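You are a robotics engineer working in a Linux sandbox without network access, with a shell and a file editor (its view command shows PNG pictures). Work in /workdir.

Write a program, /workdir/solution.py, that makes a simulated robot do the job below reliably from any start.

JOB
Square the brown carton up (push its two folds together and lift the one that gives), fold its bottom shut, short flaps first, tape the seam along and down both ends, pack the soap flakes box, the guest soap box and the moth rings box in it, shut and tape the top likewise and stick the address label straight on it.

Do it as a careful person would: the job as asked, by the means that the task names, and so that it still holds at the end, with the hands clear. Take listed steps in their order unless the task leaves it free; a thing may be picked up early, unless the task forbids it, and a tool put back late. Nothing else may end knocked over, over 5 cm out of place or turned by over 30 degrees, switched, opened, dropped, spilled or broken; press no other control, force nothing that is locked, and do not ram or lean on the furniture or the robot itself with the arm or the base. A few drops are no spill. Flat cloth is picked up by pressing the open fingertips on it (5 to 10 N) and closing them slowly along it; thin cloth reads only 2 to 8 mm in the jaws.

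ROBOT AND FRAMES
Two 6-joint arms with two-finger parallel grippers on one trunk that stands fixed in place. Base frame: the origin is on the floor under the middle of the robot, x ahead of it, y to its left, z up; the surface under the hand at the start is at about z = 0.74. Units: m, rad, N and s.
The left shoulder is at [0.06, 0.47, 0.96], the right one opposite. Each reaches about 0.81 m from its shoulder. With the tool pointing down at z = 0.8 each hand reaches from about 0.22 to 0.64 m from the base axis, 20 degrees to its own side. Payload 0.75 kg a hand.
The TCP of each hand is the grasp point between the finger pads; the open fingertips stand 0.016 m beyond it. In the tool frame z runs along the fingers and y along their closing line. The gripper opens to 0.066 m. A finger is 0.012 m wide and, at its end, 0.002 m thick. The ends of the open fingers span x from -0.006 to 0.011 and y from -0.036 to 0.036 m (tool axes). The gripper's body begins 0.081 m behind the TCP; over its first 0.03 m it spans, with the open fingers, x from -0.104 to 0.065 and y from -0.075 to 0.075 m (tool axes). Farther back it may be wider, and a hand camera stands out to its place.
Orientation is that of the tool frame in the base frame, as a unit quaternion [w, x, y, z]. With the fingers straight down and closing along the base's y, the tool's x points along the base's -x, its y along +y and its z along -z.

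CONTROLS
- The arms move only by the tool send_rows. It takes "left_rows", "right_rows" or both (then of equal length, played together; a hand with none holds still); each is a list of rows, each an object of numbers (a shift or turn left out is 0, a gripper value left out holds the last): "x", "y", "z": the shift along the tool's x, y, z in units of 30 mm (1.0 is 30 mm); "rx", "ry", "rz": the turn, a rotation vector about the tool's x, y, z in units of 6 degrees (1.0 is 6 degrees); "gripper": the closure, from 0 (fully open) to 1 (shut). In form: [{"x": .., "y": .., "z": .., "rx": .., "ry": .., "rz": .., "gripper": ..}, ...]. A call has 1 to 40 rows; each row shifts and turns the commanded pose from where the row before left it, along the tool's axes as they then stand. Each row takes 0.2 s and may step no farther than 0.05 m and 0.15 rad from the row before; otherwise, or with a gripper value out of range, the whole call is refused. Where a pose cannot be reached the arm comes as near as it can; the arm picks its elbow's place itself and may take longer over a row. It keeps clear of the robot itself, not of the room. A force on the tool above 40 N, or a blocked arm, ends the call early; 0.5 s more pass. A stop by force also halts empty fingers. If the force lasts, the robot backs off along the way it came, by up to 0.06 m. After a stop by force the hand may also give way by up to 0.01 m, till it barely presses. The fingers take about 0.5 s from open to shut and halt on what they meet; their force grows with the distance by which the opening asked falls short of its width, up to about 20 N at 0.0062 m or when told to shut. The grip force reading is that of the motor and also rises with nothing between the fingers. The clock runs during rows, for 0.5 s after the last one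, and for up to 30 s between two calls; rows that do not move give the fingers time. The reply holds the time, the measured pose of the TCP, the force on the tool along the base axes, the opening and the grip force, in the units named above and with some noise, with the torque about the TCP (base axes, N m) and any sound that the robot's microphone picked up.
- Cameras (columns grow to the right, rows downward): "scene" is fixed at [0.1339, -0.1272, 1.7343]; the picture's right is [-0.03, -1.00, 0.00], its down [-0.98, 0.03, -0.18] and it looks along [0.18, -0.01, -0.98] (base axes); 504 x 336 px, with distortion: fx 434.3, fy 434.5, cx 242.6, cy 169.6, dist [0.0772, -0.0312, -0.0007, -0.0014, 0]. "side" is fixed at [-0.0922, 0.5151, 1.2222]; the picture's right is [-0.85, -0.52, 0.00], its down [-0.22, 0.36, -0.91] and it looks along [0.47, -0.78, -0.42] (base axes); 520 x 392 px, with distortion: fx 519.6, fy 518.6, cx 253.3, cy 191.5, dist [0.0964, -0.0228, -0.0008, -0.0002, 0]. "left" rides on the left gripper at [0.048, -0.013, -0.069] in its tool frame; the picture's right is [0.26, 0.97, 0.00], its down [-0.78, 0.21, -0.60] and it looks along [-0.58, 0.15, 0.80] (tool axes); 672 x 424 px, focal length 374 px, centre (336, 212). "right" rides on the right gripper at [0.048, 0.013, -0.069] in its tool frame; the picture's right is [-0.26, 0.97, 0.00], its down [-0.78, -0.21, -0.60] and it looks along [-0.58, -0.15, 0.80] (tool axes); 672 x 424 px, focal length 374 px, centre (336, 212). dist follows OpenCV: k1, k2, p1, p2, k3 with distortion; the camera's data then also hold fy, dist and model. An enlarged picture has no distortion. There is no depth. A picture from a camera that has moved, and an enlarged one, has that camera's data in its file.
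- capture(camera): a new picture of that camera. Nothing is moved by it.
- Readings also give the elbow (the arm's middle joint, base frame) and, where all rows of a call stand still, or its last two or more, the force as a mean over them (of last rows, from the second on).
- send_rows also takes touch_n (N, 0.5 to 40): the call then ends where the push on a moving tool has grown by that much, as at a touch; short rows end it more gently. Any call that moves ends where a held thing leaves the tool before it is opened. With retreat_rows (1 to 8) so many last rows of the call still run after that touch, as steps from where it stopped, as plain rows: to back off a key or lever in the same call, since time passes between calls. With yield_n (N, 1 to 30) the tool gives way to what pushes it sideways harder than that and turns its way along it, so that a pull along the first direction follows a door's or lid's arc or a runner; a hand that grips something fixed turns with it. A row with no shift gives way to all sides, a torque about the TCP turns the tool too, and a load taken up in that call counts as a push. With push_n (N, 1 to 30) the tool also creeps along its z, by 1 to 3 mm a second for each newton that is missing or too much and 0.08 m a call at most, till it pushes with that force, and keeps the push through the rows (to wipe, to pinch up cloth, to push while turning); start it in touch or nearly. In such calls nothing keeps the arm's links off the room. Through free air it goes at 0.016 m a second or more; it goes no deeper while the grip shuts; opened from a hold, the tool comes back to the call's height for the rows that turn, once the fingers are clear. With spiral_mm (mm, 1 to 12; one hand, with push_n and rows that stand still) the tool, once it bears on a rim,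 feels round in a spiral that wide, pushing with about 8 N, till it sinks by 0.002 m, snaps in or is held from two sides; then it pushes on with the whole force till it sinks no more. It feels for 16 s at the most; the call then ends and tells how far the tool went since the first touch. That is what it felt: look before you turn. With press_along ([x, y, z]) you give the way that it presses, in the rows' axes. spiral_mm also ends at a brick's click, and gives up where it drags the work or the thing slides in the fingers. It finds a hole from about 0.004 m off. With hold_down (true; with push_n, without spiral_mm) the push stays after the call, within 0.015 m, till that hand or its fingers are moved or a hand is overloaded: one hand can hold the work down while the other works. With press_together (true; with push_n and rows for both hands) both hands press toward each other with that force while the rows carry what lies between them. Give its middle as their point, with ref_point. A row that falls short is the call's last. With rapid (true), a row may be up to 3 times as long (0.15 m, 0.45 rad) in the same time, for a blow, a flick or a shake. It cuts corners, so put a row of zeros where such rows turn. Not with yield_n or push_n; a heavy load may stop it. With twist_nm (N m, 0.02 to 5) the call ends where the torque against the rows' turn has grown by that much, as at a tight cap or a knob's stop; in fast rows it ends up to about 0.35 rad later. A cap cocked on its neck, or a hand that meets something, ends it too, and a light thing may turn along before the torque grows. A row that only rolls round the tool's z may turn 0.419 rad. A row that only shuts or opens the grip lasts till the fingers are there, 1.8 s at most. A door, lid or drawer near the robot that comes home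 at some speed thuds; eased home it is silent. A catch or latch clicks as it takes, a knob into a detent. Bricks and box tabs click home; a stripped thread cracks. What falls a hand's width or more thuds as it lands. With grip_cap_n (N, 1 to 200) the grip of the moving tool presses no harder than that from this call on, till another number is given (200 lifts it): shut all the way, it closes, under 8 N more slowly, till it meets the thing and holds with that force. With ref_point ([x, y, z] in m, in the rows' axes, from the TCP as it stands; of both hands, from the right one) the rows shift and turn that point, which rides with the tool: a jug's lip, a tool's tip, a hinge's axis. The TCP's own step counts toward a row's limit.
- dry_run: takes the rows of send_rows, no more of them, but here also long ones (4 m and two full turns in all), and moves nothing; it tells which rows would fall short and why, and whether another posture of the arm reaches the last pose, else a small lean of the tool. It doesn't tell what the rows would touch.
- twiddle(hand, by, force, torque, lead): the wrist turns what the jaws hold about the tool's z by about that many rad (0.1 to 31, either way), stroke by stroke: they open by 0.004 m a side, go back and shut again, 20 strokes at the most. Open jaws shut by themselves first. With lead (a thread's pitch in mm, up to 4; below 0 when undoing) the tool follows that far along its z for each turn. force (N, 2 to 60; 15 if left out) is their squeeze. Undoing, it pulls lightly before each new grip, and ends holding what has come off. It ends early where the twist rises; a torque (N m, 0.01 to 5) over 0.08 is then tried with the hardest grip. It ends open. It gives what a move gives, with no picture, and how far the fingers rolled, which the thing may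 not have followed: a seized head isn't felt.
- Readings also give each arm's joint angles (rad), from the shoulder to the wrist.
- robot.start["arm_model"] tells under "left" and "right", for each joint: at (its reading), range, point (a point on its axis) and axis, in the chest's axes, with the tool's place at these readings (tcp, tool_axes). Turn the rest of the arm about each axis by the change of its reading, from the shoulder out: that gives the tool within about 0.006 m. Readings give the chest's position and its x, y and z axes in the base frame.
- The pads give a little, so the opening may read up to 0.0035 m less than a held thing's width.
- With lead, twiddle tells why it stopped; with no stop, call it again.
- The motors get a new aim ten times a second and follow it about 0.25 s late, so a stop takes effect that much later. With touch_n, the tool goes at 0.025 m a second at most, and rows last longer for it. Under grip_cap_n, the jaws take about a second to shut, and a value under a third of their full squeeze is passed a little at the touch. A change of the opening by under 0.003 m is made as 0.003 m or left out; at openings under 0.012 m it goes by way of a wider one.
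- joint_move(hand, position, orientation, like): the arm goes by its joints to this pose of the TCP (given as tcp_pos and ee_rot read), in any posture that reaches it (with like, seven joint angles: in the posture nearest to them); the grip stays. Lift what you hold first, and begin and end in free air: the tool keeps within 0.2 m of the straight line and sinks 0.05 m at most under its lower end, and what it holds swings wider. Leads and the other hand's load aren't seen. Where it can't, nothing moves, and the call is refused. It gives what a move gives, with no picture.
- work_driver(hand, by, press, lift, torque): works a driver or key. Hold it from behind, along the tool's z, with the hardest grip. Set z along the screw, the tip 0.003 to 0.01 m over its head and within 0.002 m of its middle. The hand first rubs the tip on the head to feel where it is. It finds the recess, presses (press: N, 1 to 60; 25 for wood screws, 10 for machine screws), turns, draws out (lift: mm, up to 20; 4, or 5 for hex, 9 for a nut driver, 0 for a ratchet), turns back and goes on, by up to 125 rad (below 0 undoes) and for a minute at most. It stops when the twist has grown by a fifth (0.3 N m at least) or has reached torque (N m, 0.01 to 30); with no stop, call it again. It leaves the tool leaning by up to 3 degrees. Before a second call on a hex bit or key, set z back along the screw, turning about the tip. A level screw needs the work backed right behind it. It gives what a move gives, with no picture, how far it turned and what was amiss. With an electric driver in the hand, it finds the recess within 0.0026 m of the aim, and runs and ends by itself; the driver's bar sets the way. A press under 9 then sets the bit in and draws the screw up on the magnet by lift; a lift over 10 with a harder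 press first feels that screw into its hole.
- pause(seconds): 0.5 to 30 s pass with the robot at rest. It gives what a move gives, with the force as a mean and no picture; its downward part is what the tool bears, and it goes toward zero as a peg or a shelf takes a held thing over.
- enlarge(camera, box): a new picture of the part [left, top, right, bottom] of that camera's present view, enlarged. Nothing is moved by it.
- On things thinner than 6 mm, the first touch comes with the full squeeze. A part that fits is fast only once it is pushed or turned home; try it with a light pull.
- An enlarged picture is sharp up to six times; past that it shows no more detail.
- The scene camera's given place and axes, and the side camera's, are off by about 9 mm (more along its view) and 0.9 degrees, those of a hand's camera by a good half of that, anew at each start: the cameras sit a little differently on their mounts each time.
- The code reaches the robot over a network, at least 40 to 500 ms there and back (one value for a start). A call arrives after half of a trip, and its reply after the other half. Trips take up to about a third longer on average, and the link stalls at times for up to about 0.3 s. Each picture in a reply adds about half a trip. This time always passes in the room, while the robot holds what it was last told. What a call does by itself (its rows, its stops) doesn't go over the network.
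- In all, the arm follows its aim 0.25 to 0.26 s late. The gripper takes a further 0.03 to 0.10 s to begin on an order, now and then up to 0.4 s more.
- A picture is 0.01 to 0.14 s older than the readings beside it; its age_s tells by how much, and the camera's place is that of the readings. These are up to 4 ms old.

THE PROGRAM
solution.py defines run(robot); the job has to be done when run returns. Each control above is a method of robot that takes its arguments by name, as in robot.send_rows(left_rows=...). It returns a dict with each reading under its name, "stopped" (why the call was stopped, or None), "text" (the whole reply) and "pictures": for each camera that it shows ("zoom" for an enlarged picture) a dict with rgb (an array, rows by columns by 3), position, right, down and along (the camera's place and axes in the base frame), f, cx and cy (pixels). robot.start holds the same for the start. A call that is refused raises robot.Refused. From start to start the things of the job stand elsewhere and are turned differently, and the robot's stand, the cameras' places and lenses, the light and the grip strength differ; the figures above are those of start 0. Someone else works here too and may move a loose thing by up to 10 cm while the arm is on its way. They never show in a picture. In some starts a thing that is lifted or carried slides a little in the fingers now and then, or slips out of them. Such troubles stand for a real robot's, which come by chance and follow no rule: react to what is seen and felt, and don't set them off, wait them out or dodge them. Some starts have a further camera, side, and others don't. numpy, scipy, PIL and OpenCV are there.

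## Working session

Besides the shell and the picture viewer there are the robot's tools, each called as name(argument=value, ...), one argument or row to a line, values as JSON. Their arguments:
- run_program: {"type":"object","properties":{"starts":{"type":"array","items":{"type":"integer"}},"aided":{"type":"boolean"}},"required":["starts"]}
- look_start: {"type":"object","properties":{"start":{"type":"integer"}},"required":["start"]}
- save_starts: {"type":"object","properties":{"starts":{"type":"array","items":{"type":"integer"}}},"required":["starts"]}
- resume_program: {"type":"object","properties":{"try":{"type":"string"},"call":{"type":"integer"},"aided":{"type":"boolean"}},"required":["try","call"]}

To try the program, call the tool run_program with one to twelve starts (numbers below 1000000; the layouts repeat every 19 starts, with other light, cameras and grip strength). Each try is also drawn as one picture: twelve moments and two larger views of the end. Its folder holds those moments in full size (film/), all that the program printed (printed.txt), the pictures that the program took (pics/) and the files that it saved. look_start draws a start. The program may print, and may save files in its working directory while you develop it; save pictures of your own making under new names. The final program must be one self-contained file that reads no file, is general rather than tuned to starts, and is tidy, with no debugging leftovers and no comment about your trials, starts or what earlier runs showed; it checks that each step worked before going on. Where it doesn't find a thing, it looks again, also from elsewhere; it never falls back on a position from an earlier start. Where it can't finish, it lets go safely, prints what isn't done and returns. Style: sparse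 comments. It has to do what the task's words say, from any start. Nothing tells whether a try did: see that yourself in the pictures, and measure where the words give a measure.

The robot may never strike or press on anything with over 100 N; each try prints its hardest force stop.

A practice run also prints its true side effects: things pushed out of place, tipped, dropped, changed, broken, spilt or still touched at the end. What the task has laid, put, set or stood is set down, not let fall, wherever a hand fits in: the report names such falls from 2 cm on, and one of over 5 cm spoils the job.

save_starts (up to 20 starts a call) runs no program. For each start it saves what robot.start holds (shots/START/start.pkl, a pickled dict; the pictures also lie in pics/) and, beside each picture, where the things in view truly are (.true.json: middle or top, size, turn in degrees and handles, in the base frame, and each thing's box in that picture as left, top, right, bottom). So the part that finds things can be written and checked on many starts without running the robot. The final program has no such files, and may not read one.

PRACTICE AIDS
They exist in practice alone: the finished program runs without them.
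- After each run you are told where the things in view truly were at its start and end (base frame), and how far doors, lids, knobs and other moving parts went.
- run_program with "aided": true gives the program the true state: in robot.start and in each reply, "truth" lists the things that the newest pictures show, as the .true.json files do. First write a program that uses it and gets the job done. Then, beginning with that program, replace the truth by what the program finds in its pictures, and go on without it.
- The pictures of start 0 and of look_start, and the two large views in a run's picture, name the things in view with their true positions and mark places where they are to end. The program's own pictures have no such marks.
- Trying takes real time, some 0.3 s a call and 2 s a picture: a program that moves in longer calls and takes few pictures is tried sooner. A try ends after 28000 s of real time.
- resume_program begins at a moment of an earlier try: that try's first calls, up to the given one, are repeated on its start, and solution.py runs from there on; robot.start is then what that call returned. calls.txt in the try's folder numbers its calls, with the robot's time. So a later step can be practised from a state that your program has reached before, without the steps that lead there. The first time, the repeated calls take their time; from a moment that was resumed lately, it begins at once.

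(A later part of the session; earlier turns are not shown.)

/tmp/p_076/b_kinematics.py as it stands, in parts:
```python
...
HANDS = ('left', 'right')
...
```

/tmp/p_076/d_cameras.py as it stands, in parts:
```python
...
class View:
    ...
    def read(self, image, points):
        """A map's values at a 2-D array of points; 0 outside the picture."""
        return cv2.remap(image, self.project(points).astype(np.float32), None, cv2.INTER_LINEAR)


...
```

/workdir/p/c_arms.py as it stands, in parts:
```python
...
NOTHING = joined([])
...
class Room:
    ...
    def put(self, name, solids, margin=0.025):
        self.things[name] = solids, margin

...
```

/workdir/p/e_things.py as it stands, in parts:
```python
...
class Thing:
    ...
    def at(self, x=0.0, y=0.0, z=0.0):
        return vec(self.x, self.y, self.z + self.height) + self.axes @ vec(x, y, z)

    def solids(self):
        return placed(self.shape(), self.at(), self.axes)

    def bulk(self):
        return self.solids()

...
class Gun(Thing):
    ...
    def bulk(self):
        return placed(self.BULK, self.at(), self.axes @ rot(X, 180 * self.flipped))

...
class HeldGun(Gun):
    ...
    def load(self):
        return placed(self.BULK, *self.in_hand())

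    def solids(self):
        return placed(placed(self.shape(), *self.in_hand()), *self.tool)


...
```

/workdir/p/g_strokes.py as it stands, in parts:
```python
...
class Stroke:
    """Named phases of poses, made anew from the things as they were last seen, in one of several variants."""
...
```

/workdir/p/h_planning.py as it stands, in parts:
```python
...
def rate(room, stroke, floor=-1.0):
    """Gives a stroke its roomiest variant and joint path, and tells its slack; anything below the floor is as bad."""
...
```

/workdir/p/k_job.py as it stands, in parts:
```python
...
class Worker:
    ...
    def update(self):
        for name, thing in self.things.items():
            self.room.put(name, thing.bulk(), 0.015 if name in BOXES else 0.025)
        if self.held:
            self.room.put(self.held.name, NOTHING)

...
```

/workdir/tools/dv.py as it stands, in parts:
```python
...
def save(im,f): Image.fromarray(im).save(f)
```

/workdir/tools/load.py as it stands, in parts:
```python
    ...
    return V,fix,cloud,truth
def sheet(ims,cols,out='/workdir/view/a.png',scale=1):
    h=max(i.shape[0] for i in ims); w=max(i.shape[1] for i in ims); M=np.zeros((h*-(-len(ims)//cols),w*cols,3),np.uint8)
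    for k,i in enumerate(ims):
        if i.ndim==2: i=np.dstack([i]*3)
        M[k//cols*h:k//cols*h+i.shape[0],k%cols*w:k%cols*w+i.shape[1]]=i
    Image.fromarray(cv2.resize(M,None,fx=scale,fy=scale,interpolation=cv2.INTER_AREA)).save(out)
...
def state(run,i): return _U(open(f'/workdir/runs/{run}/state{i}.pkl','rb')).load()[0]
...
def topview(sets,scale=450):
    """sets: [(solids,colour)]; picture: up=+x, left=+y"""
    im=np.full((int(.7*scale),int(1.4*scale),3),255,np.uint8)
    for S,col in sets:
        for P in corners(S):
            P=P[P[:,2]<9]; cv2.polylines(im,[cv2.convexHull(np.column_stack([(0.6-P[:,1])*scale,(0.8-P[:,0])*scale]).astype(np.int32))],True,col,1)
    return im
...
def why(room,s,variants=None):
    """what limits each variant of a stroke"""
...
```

```bash
cd /workdir && cat p/g_strokes.py
```

```text
# ---------------------------------------------------------------- strokes: what one hand does in a step

ENOUGH = 0.015


class Stroke:
    """Named phases of poses, made anew from the things as they were last seen, in one of several variants."""

    def __init__(self, make, hand, *things, enough=ENOUGH):
        self.make, self.hand, self.things, self.enough = make, hand, things, enough
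        self.variant, self.path, self.slack = make.variants[0], None, None

    def phases(self, variant=None):
        return self.make(self.hand, *self.things, **(variant or self.variant))

    def __getitem__(self, phase):
        return self.phases()[phase]

    def touches(self):
        return [self.things[0].name if name == 'box' else name for name in self.make.touches]

    def kept_apart(self, phases):
        """The room between the hand and the stroke's carton in the phases that must not touch it."""
        cartons = (thing.solids() for thing in self.things if isinstance(thing, Carton))
        hands = [placed(self.tool(), *pose) for name in self.make.apart for pose in phases[name]]
        return gaps(np.array(hands), joined(cartons)).min() - 0.008 if hands else ENOUGH

    def tool(self):
        loads = [thing.load() for thing in self.things if isinstance(thing, HeldGun)]
        return joined([hand_shape(self.hand, self.make.width), *loads])


def stroke(width=OPEN, touches=('carton',), apart=(), cost=0.02, **choices):
    """Declares a stroke. Of its variants the first are best: each later one loses a share of the room that counts."""
    def declare(make):
        make.width, make.touches, make.apart, make.cost = width, touches, apart, cost
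        make.variants = [dict(zip(choices, values)) for values in itertools.product(*choices.values())]
        make.variants.sort(key=lambda variant: sum(choices[key].index(value) for key, value in variant.items()))
        return make
    return declare


def leaning(out, lean):
    """The direction of fingers that point down while the hand leans out."""
    return -Z * cos(lean) - out * sin(lean)


def raised(pose, by):
    return moved(pose, by * Z)


@stroke(touches=(), side=(0, 25, -25, 70, 140), steep=(48, 60), flip=(1, -1))
def watch(hand, thing, side, steep, flip):
    """Aims the hand's camera at a thing from its own side."""
    line = rot(Z, -SIDE[hand] * side) @ vec(0, -SIDE[hand] * cos(steep), sin(steep))
    return dict(start=[looking(hand, thing.middle() + 0.38 * line, thing.middle(), flip * Z)])


def sliding(start, end):
    """The carton's places on its way over the table, which bends toward the robot, where there is more room."""
    for share in sweep(0, 1, 0.125):
        ahead = share ** 2 if end.x > start.x else 1 - (1 - share) ** 2.5
        yield start.towards(end, share).but(x=start.towards(end, ahead).x)


def pressing(hand, c, x, z, lean, sign):
    return tip_at(c.at(x, 0, z + 0.0045 * sin(lean)), frame(leaning(SIDE[hand] * c.ex, lean), sign * c.ey))


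@stroke(lean=(25, 0, 42), sign=(1, -1))
def drag(hand, carton, target, lean, sign):
    """The open fingertips press on the two folded long flaps and take the carton along."""
    way = [pressing(hand, c, 0, -0.001, lean, sign) for c in sliding(carton, target)]
    return dict(start=[raised(way[0], 0.1)], near=[raised(way[0], 0.055)], press=way[:1], go=way, away=[raised(way[-1], 0.1)])


@stroke(0, lean=(0, 20, 40), sign=(1, -1))
def tow(hand, carton, target, lean, sign):
    """The shut fingers press the lying carton flat at its middle and take it along."""
    def pose(c, wall=0):
        return pressing(hand, c, WIDTH * cos(wall) - WIDTH / 2, WIDTH * sin(wall) + 0.005, lean, sign)
    walls = sweep(carton.wall, 0, 8)
    return dict(start=[raised(pose(carton, walls[0]), 0.06)], near=[raised(pose(carton, walls[0]), 0.012)],
                press=[pose(carton, wall) for wall in walls], go=[*map(pose, sliding(carton, target))],
                away=[pose(target, wall) for wall in walls[::-1]] + [raised(pose(target, walls[0]), 0.06)])


def slanted(out, lean):
    return frame_x(leaning(out, lean), out * cos(lean) - Z * sin(lean))


# Arms that press toward each other yield forward.
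CLAMP_DRIFT = 0.005 * X


@stroke(lean=(12, 25, 3))
def slide(hand, carton, target, lean, ease=0.0):
    """One of two hands that take the flat carton between them by its folds, of which the right one is thicker."""
    def pose(c, gap, up=0.0):
        fold = c.at(0.075 + SIDE[hand] * (0.183 + gap), 0, up + ease + 0.0007 + 0.0012 * SIDE[hand] + 0.009 * sin(lean))
        return tip_at(fold, slanted(SIDE[hand] * c.ex, lean), x=-0.001)
    return dict(start=[pose(carton, 0.014, 0.06)], near=[pose(carton, 0.012, 0.014)], down=[pose(carton, 0.01)],
                clamp=[pose(carton, -0.005)], go=[moved(pose(c, -0.005), -0.7 * CLAMP_DRIFT) for c in sliding(carton, target)],
                free=[pose(target, 0.012)], away=[pose(target, 0.014, 0.06)])


def wall_angles(c):
    """Where the walls stand now, and the angles at which to feel while they come apart."""
    first = c.wall if c.wall > 10 else 2
    return first, [angle for angle in (8, 20, 32) if angle > first], sweep(min(max(first, 32) + 4, 86), 90, 4.5)


@stroke()
def stop_fold(hand, c):
    """Holds the fold that stays on the table."""
    def pose(angle, gap=0.0):
        lean = np.interp(angle, [25, 85], [3, 52])
        return tip_at(c.at(-0.105 - gap, 0, -0.001 + 0.009 * sin(lean)), slanted(-c.ex, lean), x=-0.001)
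    first, opening, rest = wall_angles(c)
    return dict(start=[raised(pose(first, 0.012 + 0.03 * sin(first)), 0.06)], near=[raised(pose(first, 0.01), 0.012)],
                down=[pose(first, 0.008)], squeeze=[pose(first)], open=[*map(pose, opening)], upright=[*map(pose, rest)],
                away=[raised(pose(90, 0.03), 0.02), raised(pose(60, 0.08), 0.1)])


@stroke(cost=0.8, lean=(30, 22))
def lift_fold(hand, c, lean):
    """Pushes the other fold toward it and lifts it over."""
    def pose(angle, gap=0.0):
        fold = vec(0.213 + 0.147 * cos(angle), 0.004 + 0.147 * sin(angle))
        x, z = fold + gap * unit(fold)
        depth = np.interp(angle, [20, 70], [0.0025, 0.005])
        return tip_at(c.at(x - 0.105, 0, z - np.interp(angle, [50, 90], [0, 0.008])),
                      slanted(c.ex, np.interp(angle, [30, 90], [lean, -10])), x=-0.001 - 0.42 * depth, depth=depth)
    first, opening, rest = wall_angles(c)
    return dict(start=[raised(pose(first, 0.014), 0.055)], near=[raised(pose(first, 0.012), 0.012)],
                down=[pose(first, 0.012)], squeeze=[pose(first, -0.012 if opening else -0.004)],
                open=[pose(angle, -0.0133 + angle / 6000) for angle in opening],
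                upright=[pose(angle, -0.005) for angle in rest],
                lift=[raised(pose(90, -0.005), 0.03)], away=[raised(pose(90, 0.02), 0.08)])


@stroke(0, swing=(30, 10), dip=(0.2, 0.45), sign=(1, -1))
def brace(hand, c, swing, dip, sign):
    """Folds a short bottom flap in while the carton lies, so that it keeps the walls from springing back."""
    def pose(angle, off=0.0):
        off, turn = off + 0.003, swing * angle / 100
        point = c.at(-0.1035 + 0.06 * sin(angle) - off * cos(angle), -0.05 - 0.06 * cos(angle) - off * sin(angle), 0.1)
        return tip_at(point, frame_x(c.axes @ vec(cos(turn), sin(turn), -dip), -sign * Z))
    return dict(start=[pose(0, 0.07)], near=[pose(0, 0.008)], fold=[pose(angle) for angle in sweep(0, 100, 8)],
                away=[pose(angle, 0.006) for angle in sweep(90, 10, 20)] + [pose(0, 0.06)])


def carried(start, via, end, turn, share, up=0.0):
    """The middle of the carton's walls and its attitude on its way to via, rolled toward the robot there, and on to the end."""
    place, roll = start.towards(via, min(share, 1)).towards(end, max(share - 2, 0)), -turn * np.clip(share - 1, 0, 1)
    middle = 0.078 * Z if start.lying else -HEIGHT / 2 * Z
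    lowest = ((corners(start.shape()) - middle) @ rot(X, roll)[2]).min()
    return vec(place.x, place.y, place.z - lowest + up), place.axes @ rot(X, roll), middle


def carry_shares(turn):
    return [0, 0.5, *sweep(1, 2, 10 / max(turn, 10)), 2.5, 3]


def carry_sweep(start, via, end, turn):
    ways = (carried(start, via, end, turn, share, 0.02) for share in carry_shares(turn))
    return joined(placed(start.shape(), centre - axes @ middle, axes) for centre, axes, middle in ways)


@stroke(twist=(-18, 18, 0, -36, 36), tilt=(7, 0, 14), sign=(1, -1))
def carry(hand, start, via, end, turn, twist, tilt, sign, squeeze=-0.002):
    """One of two hands that clamp the carton between its end walls."""
    def pose(share, gap, up=0.0):
        centre, axes, _ = carried(start, via, end, turn, share, up)
        centre = centre - CLAMP_DRIFT * (gap < 0 and share + up > 0)
        out, lean = SIDE[hand] * X, tilt * (1 - 2 * np.clip(share - 1, 0, 1) * (turn == 180))
        if start.lying:
            grip, tool = 0.022 * Z, frame(-out * cos(tilt - 7) + Y * sin(tilt - 7) * np.clip(share - 1, 0, 1), sign * Z)
        else:
            grip, tool = (-0.012 if turn else 0.012) * Z, frame_x(leaning(out, 90 - lean), rot(X, twist) @ Z * sign)
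        return tip_at(centre + axes @ (grip + out * (0.108 + gap)), axes @ tool)
    return dict(start=[pose(0, 0.05, 0.12)], near=[pose(0, 0.045, 0.03), pose(0, 0.025)], clamp=[pose(0, squeeze)],
                lift=[pose(0, squeeze, 0.02)], go=[pose(share, squeeze, 0.02) for share in carry_shares(turn)],
                lower=[pose(3, squeeze)], free=[pose(3, 0.025)], away=[pose(3, 0.045, 0.03), pose(3, 0.05, 0.12)])


def straddling(c, side, along, lean, tilt, sign):
    """One open finger folds a flap while the other comes down outside its wall and holds the carton back."""
    out = c.out(side)
    axes = frame(leaning(out, lean) * cos(tilt) + c.ex * sin(tilt), sign * (out * cos(lean) - Z * sin(lean)))
    return lambda angle, off=0.0: tip_at(c.on_flap(side, angle, OPEN * cos(lean) - 0.0055, off) + along, axes, y=-sign * 0.034)


@stroke(sign=(1, -1))
def hold_short(hand, c, sign):
    pose, rest = straddling(c, 'left', 0.032 * c.ey, 48, 0, sign), min(c.left, 60)
    return dict(start=[raised(pose(rest, 0.028), 0.06)], near=[pose(rest, 0.014)],
                half=[pose(angle) for angle in np.linspace(rest - 10, max(rest, 40), 11)],
                fold=[pose(angle) for angle in np.linspace(max(rest, 40), 97, 9)],
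                away=[moved(pose(97), 0.02 * Z - 0.03 * c.ex), moved(pose(97), 0.11 * Z - 0.08 * c.ex)])


@stroke()
def span_shorts(hand, c):
    """Folds the right flap with one finger; then each finger holds one short flap down."""
    def pose(angle, off=0.0, inward=0.0, lean=12):
        point = c.on_flap('right', angle, 0.055, off) + 0.032 * c.ey - inward * c.ex
        return tip_at(point, frame(leaning(c.ex, max(lean, 8 - angle)), -c.ex), y=-0.033)
    rest, over = min(c.right, 60), 0.0165 if c.legs else 0.022
    return dict(start=[raised(pose(rest, 0.02), 0.07)], near=[pose(rest, 0.014)],
                half=[pose(angle) for angle in np.linspace(rest - 10, max(rest, 40), 11)],
                fold=[pose(angle) for angle in np.linspace(max(rest, 40), 92, 9)],
                span=[pose(92, 0, over - 0.0035), pose(98, 0, over, 0)],
                away=[raised(pose(98, 0, over, 0), 0.02), pose(90, 0.1, -0.05, 30)])


@stroke(0.05, sign=(1, -1))
def pinch_long(hand, c, sign):
    """Takes the near flap by its end and rolls it about its crease, which puts no push on the carton."""
    def pose(angle, lead=0.0, back=0.0):
        roll = angle + lead
        axes = frame(c.ex * cos(15) - (Z * cos(roll) + c.ey * sin(roll)) * sin(15), sign * (c.ey * cos(roll) - Z * sin(roll)))
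        return tip_at(c.on_flap('near', angle, 0.056, -0.0017) - (0.083 + back) * c.ex, axes)
    rest = min(c.near, 42)
    return dict(start=[raised(pose(rest, 0, 0.075), 0.04)], near=[pose(rest, 0, 0.05)], around=[pose(rest)],
                fold=[pose(angle, min(angle - rest, 14)) for angle in sweep(rest, 72, 4.5)],
                back=[pose(angle) for angle in sweep(65, 42, 8)],
                away=[pose(42, 0, 0.06), moved(pose(42, 0, 0.06), 0.05 * (Z - c.ey))])


@stroke(sign=(1, -1))
def hold_long(hand, c, sign):
    pose, rest = straddling(c, 'near', -0.05 * c.ex, 22, 22, sign), min(c.near, 60)
    return dict(start=[moved(pose(rest, 0.04), 0.04 * Z - 0.05 * c.ex)], near=[pose(rest - 8, 0.025), pose(rest - 5, 0.006)],
                fold=[pose(angle) for angle in sweep(rest - 5, 98, 6.5)],
                away=[pose(75, 0.01), pose(50, 0.03), moved(pose(50, 0.03), 0.05 * Z - 0.04 * c.ex)])


@stroke(0, sign=(1, -1))
def push_long(hand, c, sign):
    axes, rest = frame_x(c.axes @ vec(-0.61, -0.18, -0.77), sign * Z), min(c.far, 60)

    def pose(angle, off=0.0):
        return tip_at(c.on_flap('far', angle, 0.057, off + 0.003) - 0.04 * c.ex, axes)
    return dict(start=[moved(pose(rest, 0.03), 0.08 * Z + 0.04 * c.ex)], near=[raised(pose(rest, 0.025), 0.04), pose(rest, 0.016)],
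                fold=[pose(angle) for angle in sweep(rest - 12, 96, 6.5)],
                away=[raised(pose(75), 0.02), raised(pose(65), 0.06), moved(pose(65), 0.09 * Z + 0.06 * c.ex)])


def spreading(hand, c, side, lean):
    out = SIDE[hand] * c.ex

    def pose(angle):
        return tip_at(c.on_flap(side, angle, 0.058, -0.0067), frame_x(leaning(out, lean), -out))
    inside = max(getattr(c, side), 0) + 16
    return dict(start=[moved(pose(inside), 0.08 * Z + 0.03 * out)], near=[raised(pose(inside), 0.035)], enter=[pose(inside)],
                bend=[pose(angle) for angle in sweep(16, -58, 6.5)],
                away=[*map(pose, (-45, -30, -12)), moved(pose(-12), 0.06 * Z + 0.02 * out), moved(pose(-12), 0.09 * Z + 0.05 * out)])


@stroke(0)
def spread_short(hand, c):
    return spreading(hand, c, hand, 20)


@stroke(0)
def spread_long(hand, c):
    return spreading(hand, c, {'left': 'near', 'right': 'far'}[hand], 35)


def handling(box, entry, target, tilt, offset, over, side):
    """Grips a box from above and sets it down elsewhere; the target's turn says how the hand stands there."""
    def pose(b, up=0.0):
        return tip_at(b.at(0, offset, b.size[2] - 0.016 + up), b.axes @ rot(X, tilt) @ frame(-Z, -X))
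    box = box.but(yaw=target.yaw + side + wrap(box.yaw - target.yaw - side, 90 if box.size[0] == box.size[1] else 180))
    return dict(start=[pose(box, 0.085)], near=[pose(box, 0.036)], around=[pose(box)], lift=[pose(box, over)],
                go=[pose(box.towards(entry, share), over) for share in sweep(0, 1, 0.25)], over=[pose(target, 0.62 * over)],
                above=[pose(target, 0.012)], down=[pose(target)], out=[pose(target, 0.03)],
                away=[pose(target, 0.62 * over), pose(entry, over)])


@stroke(touches=('box',), tilt=(0, 15, -15), side=(45, -45, 135, -135), end=(0, 1, -1))
def park_box(hand, box, target, tilt, side, end):
    return handling(box, target, target, tilt, end * (box.size[1] / 2 - 0.02), 0.1, side)


# Where a box goes in the carton, how the hand tilts, and how far off the middle it grips.
PACKING = {'soap flakes box': (0.039, 0.014, 14, 0), 'guest soap box': (-0.037, -0.027, 0, 0.004),
           'moth rings box': (-0.035, 0.042, 18, -0.002)}


def packed(box, c, along=None):
    x, y, _ = c.at(along or PACKING[box.name][0], PACKING[box.name][1])
    return box.but(x=x, y=y, yaw=c.yaw, height=0.008)


@stroke(touches=('carton', 'box'), side=(45, -45, 135, -135))
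def pack_box(hand, box, c, side):
    return handling(box, packed(box, c, -0.045), packed(box, c), *PACKING[box.name][2:], 0.185, side)


def gun_arc(gun, angle, tilt, slid=0.0):
    """The hand's pose on the handle when the gun is raised about its roller end."""
    ahead, up = 0.241 - (0.241 + slid) * cos(angle) + 0.03 * sin(angle), (0.241 + slid) * sin(angle) - 0.03 * (1 - cos(angle))
    return gun.at(ahead, 0, up + 0.006), gun.axes @ rot(Y, -tilt) @ DOWN @ rot(Z, 180 * gun.flipped)


def hanging(gun, tilt=0):
    return vec(0.35, min(gun.y, -0.45), 1.09), rot(Y, -tilt) @ DOWN


@stroke(touches=('tape gun',))
def take_gun(hand, gun):
    """The gun swings down in the grip as it is raised; the hand tilts to meet it."""
    grip = gun_arc(gun, 0, 0)
    return dict(start=[raised(grip, 0.13)], near=[raised(grip, 0.05)], around=[grip],
                lift=[gun_arc(gun, angle, min(0.6 * angle, 38)) for angle in sweep(0, 66, 6)],
                hang=[raised(gun_arc(gun, 66, 38), 0.06), hanging(gun, 24 if gun.flipped else -24), hanging(gun)])


@stroke(0.02, touches=('tape gun',))
def align_gun(hand, gun, held):
    """Tilting lets the gun's weight turn it back in line with the fingers."""
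    return dict(start=[hanging(gun)], tilt=[hanging(gun, math.copysign(26, held.swing)), hanging(gun)])


@stroke(touches=('tape gun',), tilt=(20, 30))
def lay_gun(hand, gun, swing, slid, tilt):
    first = 90 - tilt - swing
    touch = gun_arc(gun, first, tilt, slid)
    return dict(start=[hanging(gun)], near=[raised(touch, 0.06), raised(touch, 0.012)], touch=[touch],
                lay=[raised(gun_arc(gun, angle, tilt * angle / first, slid), -0.002) for angle in sweep(first, 0, 5)],
                away=[raised(gun_arc(gun, 0, 0, slid), 0.12)])


WALL_PRESSES = sweep(-0.003, 0.024, 0.003)


def rolling(c, held, x, z, lean, facing, press, give=6.2, skew=0.0, aside=0.0):
    """The roller pressed on a place of the seam's line, on a face from 0 (left wall) by 90 (top) to 180 (right wall)."""
    def axes(angle):
        pull = rot(Z, skew) @ c.ex
        return np.column_stack([leaning(pull, angle), Z * sin(angle) - pull * cos(angle), cross(Z, pull)])
    roller = c.at(x, aside, z) + (Z * sin(facing) - c.ex * cos(facing)) * (0.0125 - press)
    origin, turn = held.but(give=0).in_hand()
    R = axes(lean - give) @ turn.T
    return roller - axes(lean) @ Gun.ROLLER - R @ origin + 0.006 * Z, R


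@stroke(0.02, touches=('tape gun',))
def show_gun(hand, c, held):
    return dict(start=[rolling(c, held, 0, 0.1, 45, 90, 0, 0)])


def holding(c, along, turn, lean, sign):
    axes = c.axes @ rot(Z, turn) @ frame(leaning(-X, lean), sign * Y)
    return lambda up, across=0.0: tip_at(c.at(along, across, up), axes)


@stroke(sign=(1, -1))
def hold_end(hand, c, sign):
    """Holds both long flaps down at the left end."""
    pose = holding(c, -0.08, 0, 42, sign)
    clear = moved(pose(0.11), -0.02 * c.ex)
    return dict(start=[clear], near=[pose(0.065)], press=[pose(-0.012)], away=[pose(0.04), clear])


@stroke(sign=(1, -1))
def hold_edge(hand, c, sign):
    """Holds the carton down by its near flap, clear of the seam."""
    pose = holding(c, -0.035, 80, 47, sign)
    return dict(start=[pose(0.08, -0.1)], near=[pose(0.025, -0.052)], press=[pose(-0.025, -0.052)],
                away=[pose(0.02, -0.052), pose(0.08, -0.1)])


@stroke(0.02, touches=('carton', 'tape gun'))
def tape_right(hand, c, held):
    """From the middle of the seam to the right end and down that wall."""
    pose = functools.partial(rolling, c, held)
    return dict(start=[pose(0.1, 0.1, 45, 90, 0, 0)], near=[pose(-0.02, 0.045, 45, 90, 0, 0), pose(-0.02, 0.015, 45, 90, 0, 0)],
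                press=[pose(-0.02, 0.0015, 45, 90, 0.012)],
                top=[pose(x, 0.0015, np.interp(x, [0.03, 0.108], [45, 60]), 90, 0.012) for x in sweep(-0.02, 0.108, 0.01)],
                edge=[pose(0.122, 0.004, 65, 135, 0, 4), pose(0.118, -0.02, 80, 180, 0, -4.3)],
                land=[pose(0.108, -0.02, 80, 180, press, -4.3) for press in WALL_PRESSES],
                wall=[pose(0.108, -0.052, 80, 180, press, -4.3) for press in WALL_PRESSES[::-1]],
                away=[pose(0.16, -0.02, 60, 180, 0, 0), pose(0.2, 0.05, 35, 180, 0, 0)])


@stroke(0.02, touches=('carton', 'tape gun'), cost=0.17, lean=(6, 9, 11, 13, 16))
def tape_left(hand, c, held, lean):
    """Up the left wall and along the seam, onto the first strip. The more the gun leans, the sooner its frame meets the edge."""
    pose = functools.partial(rolling, c, held)
    # Pressing on the wall bends the arm toward the robot, so the roller is aimed beyond the seam.
    wall = functools.partial(pose, skew=-5, aside=0.015)
    top = [pose(x, 0.0015, np.interp(x, [-0.098, 0], [21, 30]), 90, 0.012, aside=0.002 - 0.04 * x) for x in sweep(-0.098, 0, 0.01)]
    return dict(start=[pose(0.06, 0.06, 33, 90, 0, 0)],
                near=[pose(-0.135, 0.035, 26, 0, 0, 0), wall(-0.118, -0.04, lean + 1, 0, 0, 0)],
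                press=[wall(-0.108, -0.04, lean, 0, 0.018)],
                wall=[wall(-0.108, z, np.interp(z, [-0.04, 0], [lean, lean + 5]), 0, 0.018, aside=0.017 + 0.05 * z)
                      for z in sweep(-0.04, 0, 0.005)],
                edge=[pose(x, z, 21 + (lean - 16) * rest, 90, 0.0125, skew=-5 * rest, aside=0.005 + 0.011 * rest)
                      for x, z, rest in ((-0.104, 0.01, 0.7), (-0.104, 0.018, 0.3), (-0.098, 0.018, 0))],
                land=top[:1], top=top,
                away=[pose(0.1, 0.08, 40, 90, 0, 0)])


LABEL_SIDE = -0.03


@stroke(0.026, touches=('carton', 'label feeder'), apart=('start', 'near', 'around', 'peel'),
        sign=(1, -1), turn=(-25, -45, -5), dip=(12, 22))
def take_label(hand, label, c, sign, turn, dip):
    """Pinches the end that juts out of the feeder, and lays the label's other end down first."""
    def pose(point, way, pitch, back=0.0):
        ahead = rot(Z, turn) @ way
        return tip_at(point - back * (ahead - 0.2 * Z), rot(cross(Z, way), pitch) @ frame(ahead, sign * Z))
    end, spot, way = label.at(0, -0.042), c.at(-0.042, LABEL_SIDE, 0.002), c.ex
    high = max(spot[2] + 0.07 - end[2], 0.06)
    return dict(start=[raised(pose(end, label.ey, dip, 0.06), 0.06)], near=[pose(end, label.ey, dip, 0.04)],
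                around=[pose(end, label.ey, dip)], peel=[raised(pose(end, label.ey, dip, 0.02), 0.03)],
                go=[raised(pose(end, label.ey, dip, 0.03), high), raised(pose(spot, way, 28), 0.07)],
                lay=[raised(pose(spot, way, 28), 0.012)],
                out=[moved(pose(spot, way, 28), 0.012 * Z - 0.035 * way)],
                away=[moved(pose(spot, way, 28), 0.08 * Z - 0.08 * way)])


@stroke(0.04, sign=(1, -1), lean=(25, 10))
def press_label(hand, c, label, sign, lean):
    axes = frame(leaning(c.ex, lean), sign * c.ey)
    phases = dict(start=[tip_at(label.at(0, 0.07, 0.08), axes)])
    for i, along in enumerate((0.04, 0.015, -0.015, -0.04)):
        above = tip_at(label.at(0, along, 0.016), axes)
        phases.update({f'above {i}': [above], f'press {i}': [raised(above, -0.023)], f'lift {i}': [above]})
    return dict(phases, away=phases['start'])
```

```bash
cd /workdir && cat p/h_planning.py; cat /tmp/u1.py; cat tools/sub.py
```

```text
# ---------------------------------------------------------------- choosing variants and places

Choice = collections.namedtuple('Choice', 'thing slack needs cost')


def rate(room, stroke, floor=-1.0):
    """Gives a stroke its roomiest variant and joint path, and tells its slack; anything below the floor is as bad."""
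    hand, tool, best = stroke.hand, stroke.tool(), floor
    stroke.path = None
    for rank, variant in enumerate(stroke.make.variants):
        cap = stroke.enough * (1 - stroke.make.cost * rank)
        if best >= cap:
            break
        phases = stroke.phases(variant)
        poses, cap = [pose for phase in phases.values() for pose in phase], min(cap, stroke.kept_apart(phases))
        for q in postures(hand, fill({hand: poses}, 0.04, 0.3)[hand]):
            q -= 2 * np.pi * np.round((q.max(0) + q.min(0)) / (4 * np.pi))
            if min(cap, spare_reach(q - room.arms.offset[hand])) > best:
                slack = min(cap, room.slack(hand, thinned(q), tool, stroke.touches())) - 0.0001 * (q[0, 4] < 0)
                if slack > best:
                    best, stroke.variant, stroke.path = slack, variant, q
    stroke.slack = best
    return best


def thinned(q, spacing=0.025):
    way = np.r_[0, np.cumsum(norm(np.diff(q, axis=0) * LEVER))]
    return q[np.r_[np.unique(way // spacing, return_index=True)[1], -1]]


def rate_all(room, needs, floor=-1.0, order=None):
    """The least slack among needs: strokes, solids that the carton sweeps, or plain numbers."""
    least, order = ENOUGH, order or list(range(len(needs)))
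    for i in list(order):
        need = needs[i]
        least = min(least, rate(room, need, floor) if isinstance(need, Stroke) else
                    room.spare(need, ('carton',)) if isinstance(need, np.ndarray) else need)
        if least <= floor:
            order.insert(0, order.pop(order.index(i)))
            break
    return least


def best_of(room, options, needs, found=None):
    """The best of (cost, option) pairs by the slack of what each needs, less its cost."""
    best, orders = found or Choice(None, -1.0, [], 0), {}
    for cost, option in sorted(options, key=lambda pair: pair[0]):
        if ENOUGH - 0.003 - cost <= best.slack - best.cost:
            break
        wanted, floor = needs(option), best.slack - best.cost + cost
        slack = rate_all(room, wanted, floor, orders.setdefault(len(wanted), list(range(len(wanted)))))
        if slack > floor + 1e-9:
            best = Choice(option, slack, wanted, cost)
    if best.thing is None:
        raise Trouble('no place within reach')
    return best


def best_place(room, wish, needs, turning=1):
    """Searches around a wished place, from coarse to fine."""
    def around(centre, xs, ys, turns):
        for dx, dy, turn in itertools.product(xs, ys, np.unique(turning * turns)):
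            thing = centre.but(x=centre.x + dx, y=centre.y + dy, yaw=centre.yaw + turn)
            yield 0.04 * norm(thing.at() - wish.at()) + 0.0002 * abs(thing.yaw - wish.yaw), thing
    best = best_of(room, around(wish, sweep(-0.048, 0.072, 0.024), sweep(-0.105, 0.105, 0.035), vec(0, -12, 12)), needs)
    for size in (1, 1, 0.5):
        best = best_of(room, around(best.thing, *(size * vec(0, -step, step) for step in (0.01, 0.016, 6))), needs, best)
    return best


def on_table(room, carton):
    return corners(carton.solids()[::3])[..., 0].min() - room.near_edge - 0.008


def needs_to_square(room, c):
    square = c.but(wall=90)
    return [on_table(room, c), joined([c.solids(), square.solids(), c.but(wall=45).solids()]),
            Stroke(brace, 'left', square), Stroke(lift_fold, 'right', c), Stroke(stop_fold, 'left', c)]


def needs_to_shut(room, c):
    return [on_table(room, c), c.solids(), *(Stroke(make, 'left', c) for make in (pinch_long, hold_short, hold_long)),
            *(Stroke(make, 'right', c) for make in (span_shorts, push_long))]


def needs_to_pack(room, c):
    boxes = [Box(name=name, size=size, x=0.35, y=0.3, yaw=-90) for name, (size, _) in BOXES.items()]
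    return [c.flaps(-58, -58).solids(), *(Stroke(pack_box, 'left', box, c) for box in boxes), *needs_to_shut(room, c.flaps(-26, -23)),
            *(Stroke(make, hand, c) for make in (spread_long, spread_short) for hand in HANDS)]


def needs_to_tape(room, c):
    held = HeldGun(z=0.016)
    return [on_table(room, c), c.solids(), Stroke(tape_right, 'right', c, held), Stroke(tape_left, 'right', c, held),
            Stroke(hold_edge, 'left', c), Stroke(hold_end, 'left', c)]


def clamping(start, via, end, turn):
    return [Stroke(carry, hand, start, via, end, turn) for hand in HANDS]


def needs_to_carry(start, via, end, turn):
    return [carry_sweep(start, via, end, turn), *clamping(start, via, end, turn)]


def needs_to_shift(room, make, hands, start, end):
    """For one of the ways to move the carton without turning it over."""
    if make is carry:
        return needs_to_carry(start, start, end, 0)
    spare = [room.spare(c.solids(), ('carton', 'platform')) for c in sliding(start, end)]
    return [min(spare[2:]) - min(spare[0] - 0.008, 0.006), *(Stroke(make, hand, start, end) for hand in hands)]


def label_spot(c):
    return Label(x=c.at(0, LABEL_SIDE)[0], y=c.at(0, LABEL_SIDE)[1], z=c.z, height=c.height + 0.0035, yaw=c.yaw - 90)


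def needs_to_label(room, c, label):
    return [on_table(room, c), c.solids(), Stroke(take_label, 'left', label, c), Stroke(press_label, 'right', c, label_spot(c))]


def plan_places(room, flat, label):
    """A choice of where the carton is to be for each step."""
    plan = {}
    inverted = flat.but(lying=False, wall=90, legs=0).flaps(0, 0)
    upright = inverted.but(legs=90)

    def choose(name, carton, x, y, needs):
        plan[name] = best_place(room, carton.but(x=x, y=y, yaw=-90), needs)
        return plan[name].thing
    shut = choose('bottom', inverted.but(wall=84, left=44), 0.335, -0.02, lambda c: needs_to_shut(room, c))
    lying = choose('square', flat.but(lying=True, wall=2, legs=0).flaps(0, 0), 0.35, -0.03,
                   lambda c: needs_to_square(room, c) + clamping(c.but(wall=85), shut, shut, 90)).but(wall=85, left=45)
    choose('stand', lying, *lying.towards(shut, 0.5).at()[:2], lambda via: needs_to_carry(lying, via, shut, 90))
    pack = choose('top', upright, 0.335, -0.02, lambda c: needs_to_pack(room, c))
    taped = choose('bottom tape', inverted.flaps(90, 90), 0.33, -0.14, lambda c: needs_to_tape(room, c))
    choose('turn over', taped, 0.34, -0.1, lambda via: needs_to_carry(via, via, pack, 180))
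    taped = choose('top tape', upright.flaps(90, 90), 0.33, -0.14, lambda c: needs_to_tape(room, c))
    choose('label', taped, taped.x, taped.y, lambda c: needs_to_label(room, c, label))
    return plan


def swept(needs):
    """What the needs pass through near the table."""
    solids = joined(need if isinstance(need, np.ndarray) else arm_shape(need.hand, thinned(need.path), need.tool()).reshape(-1, 5, 3)
                    for need in needs if not isinstance(need, float))
    return solids[corners(solids)[..., 2].min(1) < TABLE + 0.11]


def free_spot(room, box, wish, ys, more):
    """A spot near a wished one where a box stands free, where the left hand can take it, and that meets more needs."""
    def needs(spot):
        x, y, _ = corners(spot.solids())[0].T
        return [min(x.min() - room.near_edge, room.left_edge - y.max()) - 0.005, room.spare(spot.solids(), (box.name,)) - 0.015,
                Stroke(park_box, 'left', spot, spot), *more(spot)]
    spots = itertools.product(sweep(room.near_edge + 0.04, 0.62, 0.025), sweep(*ys, 0.025), (-90, 0, -180, -45, -135, 90))
    return best_of(room, [(0.01 * math.dist((x, y), wish), box.but(x=x, y=y, yaw=yaw)) for x, y, yaw in spots], needs).thing


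def parking_spot(room, box, carton, busy):
    """Out of the way of what is busy, and good to pack from."""
    return free_spot(room, box, (0.35, 0.3), (0.1, room.left_edge - 0.04), lambda spot: [
        gaps(spot.solids()[None], busy).min() - 0.015, Stroke(pack_box, 'left', spot, carton)])


def relay_spot(room, box):
    """Within reach of both hands."""
    return free_spot(room, box, (0.3, 0.02), (-0.05, 0.1), lambda spot: [Stroke(park_box, 'right', spot, spot)])


exec(open('/workdir/tools/load.py').read())
j=state('092_start64',8); j.update(); room=j.room; b=j.things['soap flakes box']; c=j.carton
print(b.at(),b.yaw,c.at(),c.yaw, j.plan['top'].thing.at(), j.plan['top'].thing.yaw, j.plan['top'].slack)
for bb,cc in ((b,c),(b,j.plan['top'].thing),(b.but(x=b.x-0.005),c),(b.but(x=b.x-0.01),c),(b.but(x=b.x-0.02),c)):
    s=Stroke(pack_box,'left',bb,cc); print(rate(room,s)); 
why(room,Stroke(pack_box,'left',b,c)); why(room,Stroke(pack_box,'left',b.but(x=b.x-.01),c))
j=state('092_start65',1); j.update(); room=j.room; b=j.things['soap flakes box']
print(b.at(),b.yaw)
for n in ('guest soap box','moth rings box'): room.put(n,NOTHING)
for h in HANDS:
    print(h); why(room,Stroke(park_box,h,b,b))
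def sub(f,a,b):
    f='/workdir/p/'+f if '/' not in f else f
    s=open(f).read(); assert s.count(a)==1,(f,s.count(a),a); open(f,'w').write(s.replace(a,b))
def between(f,a,z,b):
    """replaces from a up to (not including) z; z=None: to the end"""
    f='/workdir/p/'+f if '/' not in f else f
    s=open(f).read(); assert s.count(a)==1,(f,s.count(a),a); i=s.index(a); j=len(s) if z is None else s.index(z,i+1); open(f,'w').write(s[:i]+b+s[j:])
```

```bash
cd /workdir && cat > /tmp/u1.py <<'EOF'
exec(open('/workdir/tools/load.py').read())
j=state('094_start65',1); j.update(); room=j.room; b=j.things['soap flakes box']
for t in j.things.values(): print(t.name,t.at(),round(t.yaw),getattr(t,'size',''))
for n in ('guest soap box','moth rings box'): room.put(n,NOTHING)
for h in HANDS:
    s=Stroke(park_box,h,b,b); print(h,rate(room,s),s.variant)
why(room,Stroke(park_box,'left',b,b))
f=j.things['label feeder']
im=topview([(f.bulk(),(255,0,0)),(f.solids(),(0,0,255)),(b.solids(),(0,150,0)),(j.carton.solids(),(100,100,0))],1400)
Image.fromarray(im[250:900,500:1200]).save('/workdir/view/a.png')
EOF
OMP_NUM_THREADS=1 python /tmp/u1.py | cut -c1-170 | awk 'NR<10 || NR%2==0' | head -48; sed -n '/^class Box/,/^class Gun/p' p/e_things.py; sed -n '/^class Room/,/def travel/p' p/c_arms.py
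```

```text
carton [ 0.4   -0.194  0.743] -89 
label feeder [0.501 0.068 0.818] -89 
tape gun [ 0.323 -0.545  0.772] -16 
soap flakes box [0.4   0.035 0.743] 9 (0.05, 0.085, 0.06)
guest soap box [0.345 0.16  0.743] 6 (0.045, 0.075, 0.04)
moth rings box [0.281 0.065 0.743] 0 (0.048, 0.048, 0.062)
left -0.013199999999999719 {'tilt': 0, 'side': -135, 'end': 1}
right -0.00992433228998734 {'tilt': 15, 'side': 45, 'end': -1}
{'tilt': 0, 'side': 45, 'end': 0} {'label feeder': -13} at 0/19 part 2
{'tilt': 0, 'side': 45, 'end': 0} {'label feeder': -13, 'reach': -27} at 0/19 part 2
{'tilt': 0, 'side': 45, 'end': 1} {'label feeder': -13, 'reach': -27} at 0/19 part 2
{'tilt': 0, 'side': -45, 'end': 0} {'label feeder': -13, 'reach': -27} at 0/19 part 2
{'tilt': 0, 'side': 45, 'end': -1} {'label feeder': -13} at 0/19 part 2
{'tilt': 0, 'side': -45, 'end': 1} {'label feeder': -13} at 0/19 part 2
{'tilt': 0, 'side': 135, 'end': 0} {'label feeder': -13, 'reach': -27} at 0/27 part 2
{'tilt': 15, 'side': 45, 'end': 1} {'label feeder': -18, 'reach': -9} at 0/19 part 2
{'tilt': -15, 'side': 45, 'end': 0} {'label feeder': -17} at 0/19 part 2
{'tilt': 0, 'side': -45, 'end': -1} {'label feeder': -13} at 0/19 part 2
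{'tilt': 0, 'side': 135, 'end': 1} {'label feeder': -13, 'reach': -27} at 0/27 part 2
{'tilt': 15, 'side': 45, 'end': -1} out of reach
{'tilt': 15, 'side': -45, 'end': 1} {'label feeder': -18, 'reach': -9} at 0/19 part 2
{'tilt': -15, 'side': 45, 'end': 1} {'label feeder': -15} at 0/19 part 2
{'tilt': -15, 'side': -45, 'end': 0} {'label feeder': -17} at 0/19 part 2
{'tilt': 0, 'side': 135, 'end': -1} {'label feeder': -13, 'reach': -27} at 0/27 part 2
{'tilt': 15, 'side': -45, 'end': -1} out of reach
{'tilt': 15, 'side': -135, 'end': 0} out of reach
{'tilt': -15, 'side': 45, 'end': -1} {'label feeder': -19} at 0/19 part 2
{'tilt': -15, 'side': -45, 'end': 1} {'label feeder': -15} at 0/19 part 2
{'tilt': 0, 'side': -135, 'end': -1} {'label feeder': -13} at 0/27 part 2
{'tilt': 15, 'side': -135, 'end': 1} {'label feeder': -18, 'reach': 12} at 0/27 part 2
{'tilt': -15, 'side': -45, 'end': -1} {'label feeder': -19} at 0/19 part 2
{'tilt': -15, 'side': -135, 'end': 0} out of reach
{'tilt': -15, 'side': -135, 'end': 1} out of reach
class Box(Thing):
    """Its x runs across the faces by which it is gripped."""

    def shape(self):
        return solid(self.size[2] / 2 * Z, vec(*self.size) / 2)

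    def variants(self):
        sizes = dict.fromkeys((*sorted(np.delete(self.size, up)), self.size[up]) for up in (2, 1, 0))
        return [self.but(size=size, yaw=self.yaw + turn, height=0.0) for size in sizes for turn in (0, 90)]


class Label(Thing):
    name, colours, height = 'address label', [WHITE], 0.075

    def shape(self):
        return solid(0 * Z, (0.0382, 0.0575, 0.0002))


class Feeder(Label):
    """With the label on it, which juts out along -y."""
    name, colours = 'label feeder', [WHITE, DARK]

    def shape(self):
        return joined([super().shape(), block((-0.059, -0.0236, -0.0005), (0.059, 0.0828, -0.075))])


def disc(centre, radius, half, n):
    return joined(solid(centre, (radius, radius * math.tan(math.pi / 2 / n), half), rot(Z, 180 * k / n)) for k in range(n))


GUN_HANDLE = 0.023


class Gun(Thing):
class Room:
    """Known obstacles, and collision-free joint paths among them."""

    def __init__(self, arms):
        self.arms = arms
        self.things = {'table': (block((-0.2, -2, 0.5), (2, 2, TABLE)), 0.02), 'platform': (PLATFORM, 0.025),
                       'behind': (block((-0.6, -0.3, 0.8), (0.0, 0.3, 2)), 0.02)}
        self.random = np.random.default_rng(0)

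    def put(self, name, solids, margin=0.025):
        self.things[name] = solids, margin

    def obstacles(self, without=()):
        kept = [thing for name, thing in self.things.items() if name not in without]
        return joined(solids for solids, _ in kept), np.concatenate([[m] * len(solids) for solids, m in kept])

    def clearance(self, hand, q, tool_shape, obstacles):
        """Gaps between an arm's parts, but the upper arm, and obstacles along a joint path."""
        shape = arm_shape(hand, q, tool_shape)
        own = gaps(shape[:, ARM_PARTS + 1:], np.concatenate([shape[:, :3], np.broadcast_to(self.base(hand), (len(q), 1, 5, 3))], 1))
        return gaps(shape[:, 1:], obstacles), own.min((1, 2))

    @staticmethod
    def base(hand):
        return solid(SHOULDER[hand] - 0.04 * Z, (0.075, 0.075, 0.1))

    def route(self, hand, goal):
        """Corner points of a path from the present aim to a goal, by a two-way random tree."""
        arms, start = self.arms, self.arms.aim[hand]
        tool, other = arms.tool_shape(hand), arms.shape(OTHER[hand])
        solids, margins = self.obstacles()
        solids, margins = joined([solids, other]), np.r_[np.maximum(margins, 0.022), [0.04] * len(other)]
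        at_ends, own_at_ends = self.clearance(hand, np.array([start, goal]), tool, solids)
        low, high = LOW + arms.offset[hand] + 0.06, HIGH + arms.offset[hand] - 0.06

        def length(a, b):
            return norm((a - b) * LEVER)

        def free_share(a, b):
            q = np.linspace(a, b, 2 + int(length(a, b) / 0.015))
            for first in range(1, len(q), 12):
                part = q[first:first + 12]
                gap, own = self.clearance(hand, part, tool, solids)
                need = margins
                for end, there in zip((start, goal), at_ends):
                    need = np.minimum(need, there - 0.003 + 0.1 * length(part, end)[:, None, None])
                blocked = (gap < need).any((1, 2)) | (own < min(0.01, own_at_ends.min() - 0.003))
                if blocked.any():
                    return (first + blocked.argmax() - 1) / (len(q) - 1)
            return 1

        def free(a, b):
            return free_share(a, b) == 1

        def grow(tree, target):
            nearest = min(tree, key=lambda path: length(path[-1], target))
            share = free_share(nearest[-1], target)
            if share > 0:
                tree.append(nearest + [target if share == 1 else nearest[-1] + (target - nearest[-1]) * share * 0.7])
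                return tree[-1]

        trees, path = ([[start]], [[goal]]), [start, goal] if free(start, goal) else None
        for i in range(1500):
            if path:
                break
            tree, spread = trees[i % 2], self.random.uniform(0.03, 0.15 + 0.0003 * i)
            centre = start + (goal - start) * self.random.uniform() if i % 4 < 2 else tree[self.random.integers(len(tree))][-1]
            sample = centre + self.random.normal(0, spread, 6) / np.maximum(LEVER, 0.3)
            one = grow(tree, np.clip(sample, low, high))
            two = one and grow(trees[1 - i % 2], one[-1])
            if two and length(one[-1], two[-1]) < 1e-9:
                path = (one + two[-2::-1])[::1 - 2 * (i % 2)]
        if not path:
            raise Trouble(f'no free way for the {hand} hand')
        for _ in range(25 if len(path) > 2 else 0):
            i, j = np.sort(self.random.integers(len(path) - 1, size=2))
            a, b = (path[k] + (path[k + 1] - path[k]) * self.random.uniform() for k in (i, j))
            if i < j and free(a, b):
                path[i + 1:j + 1] = [a, b]
        for i in range(len(path) - 2, 0, -1):
            if free(path[i - 1], path[i + 1]):
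                del path[i]
        return path

    def travel(self, hand, goal):
```

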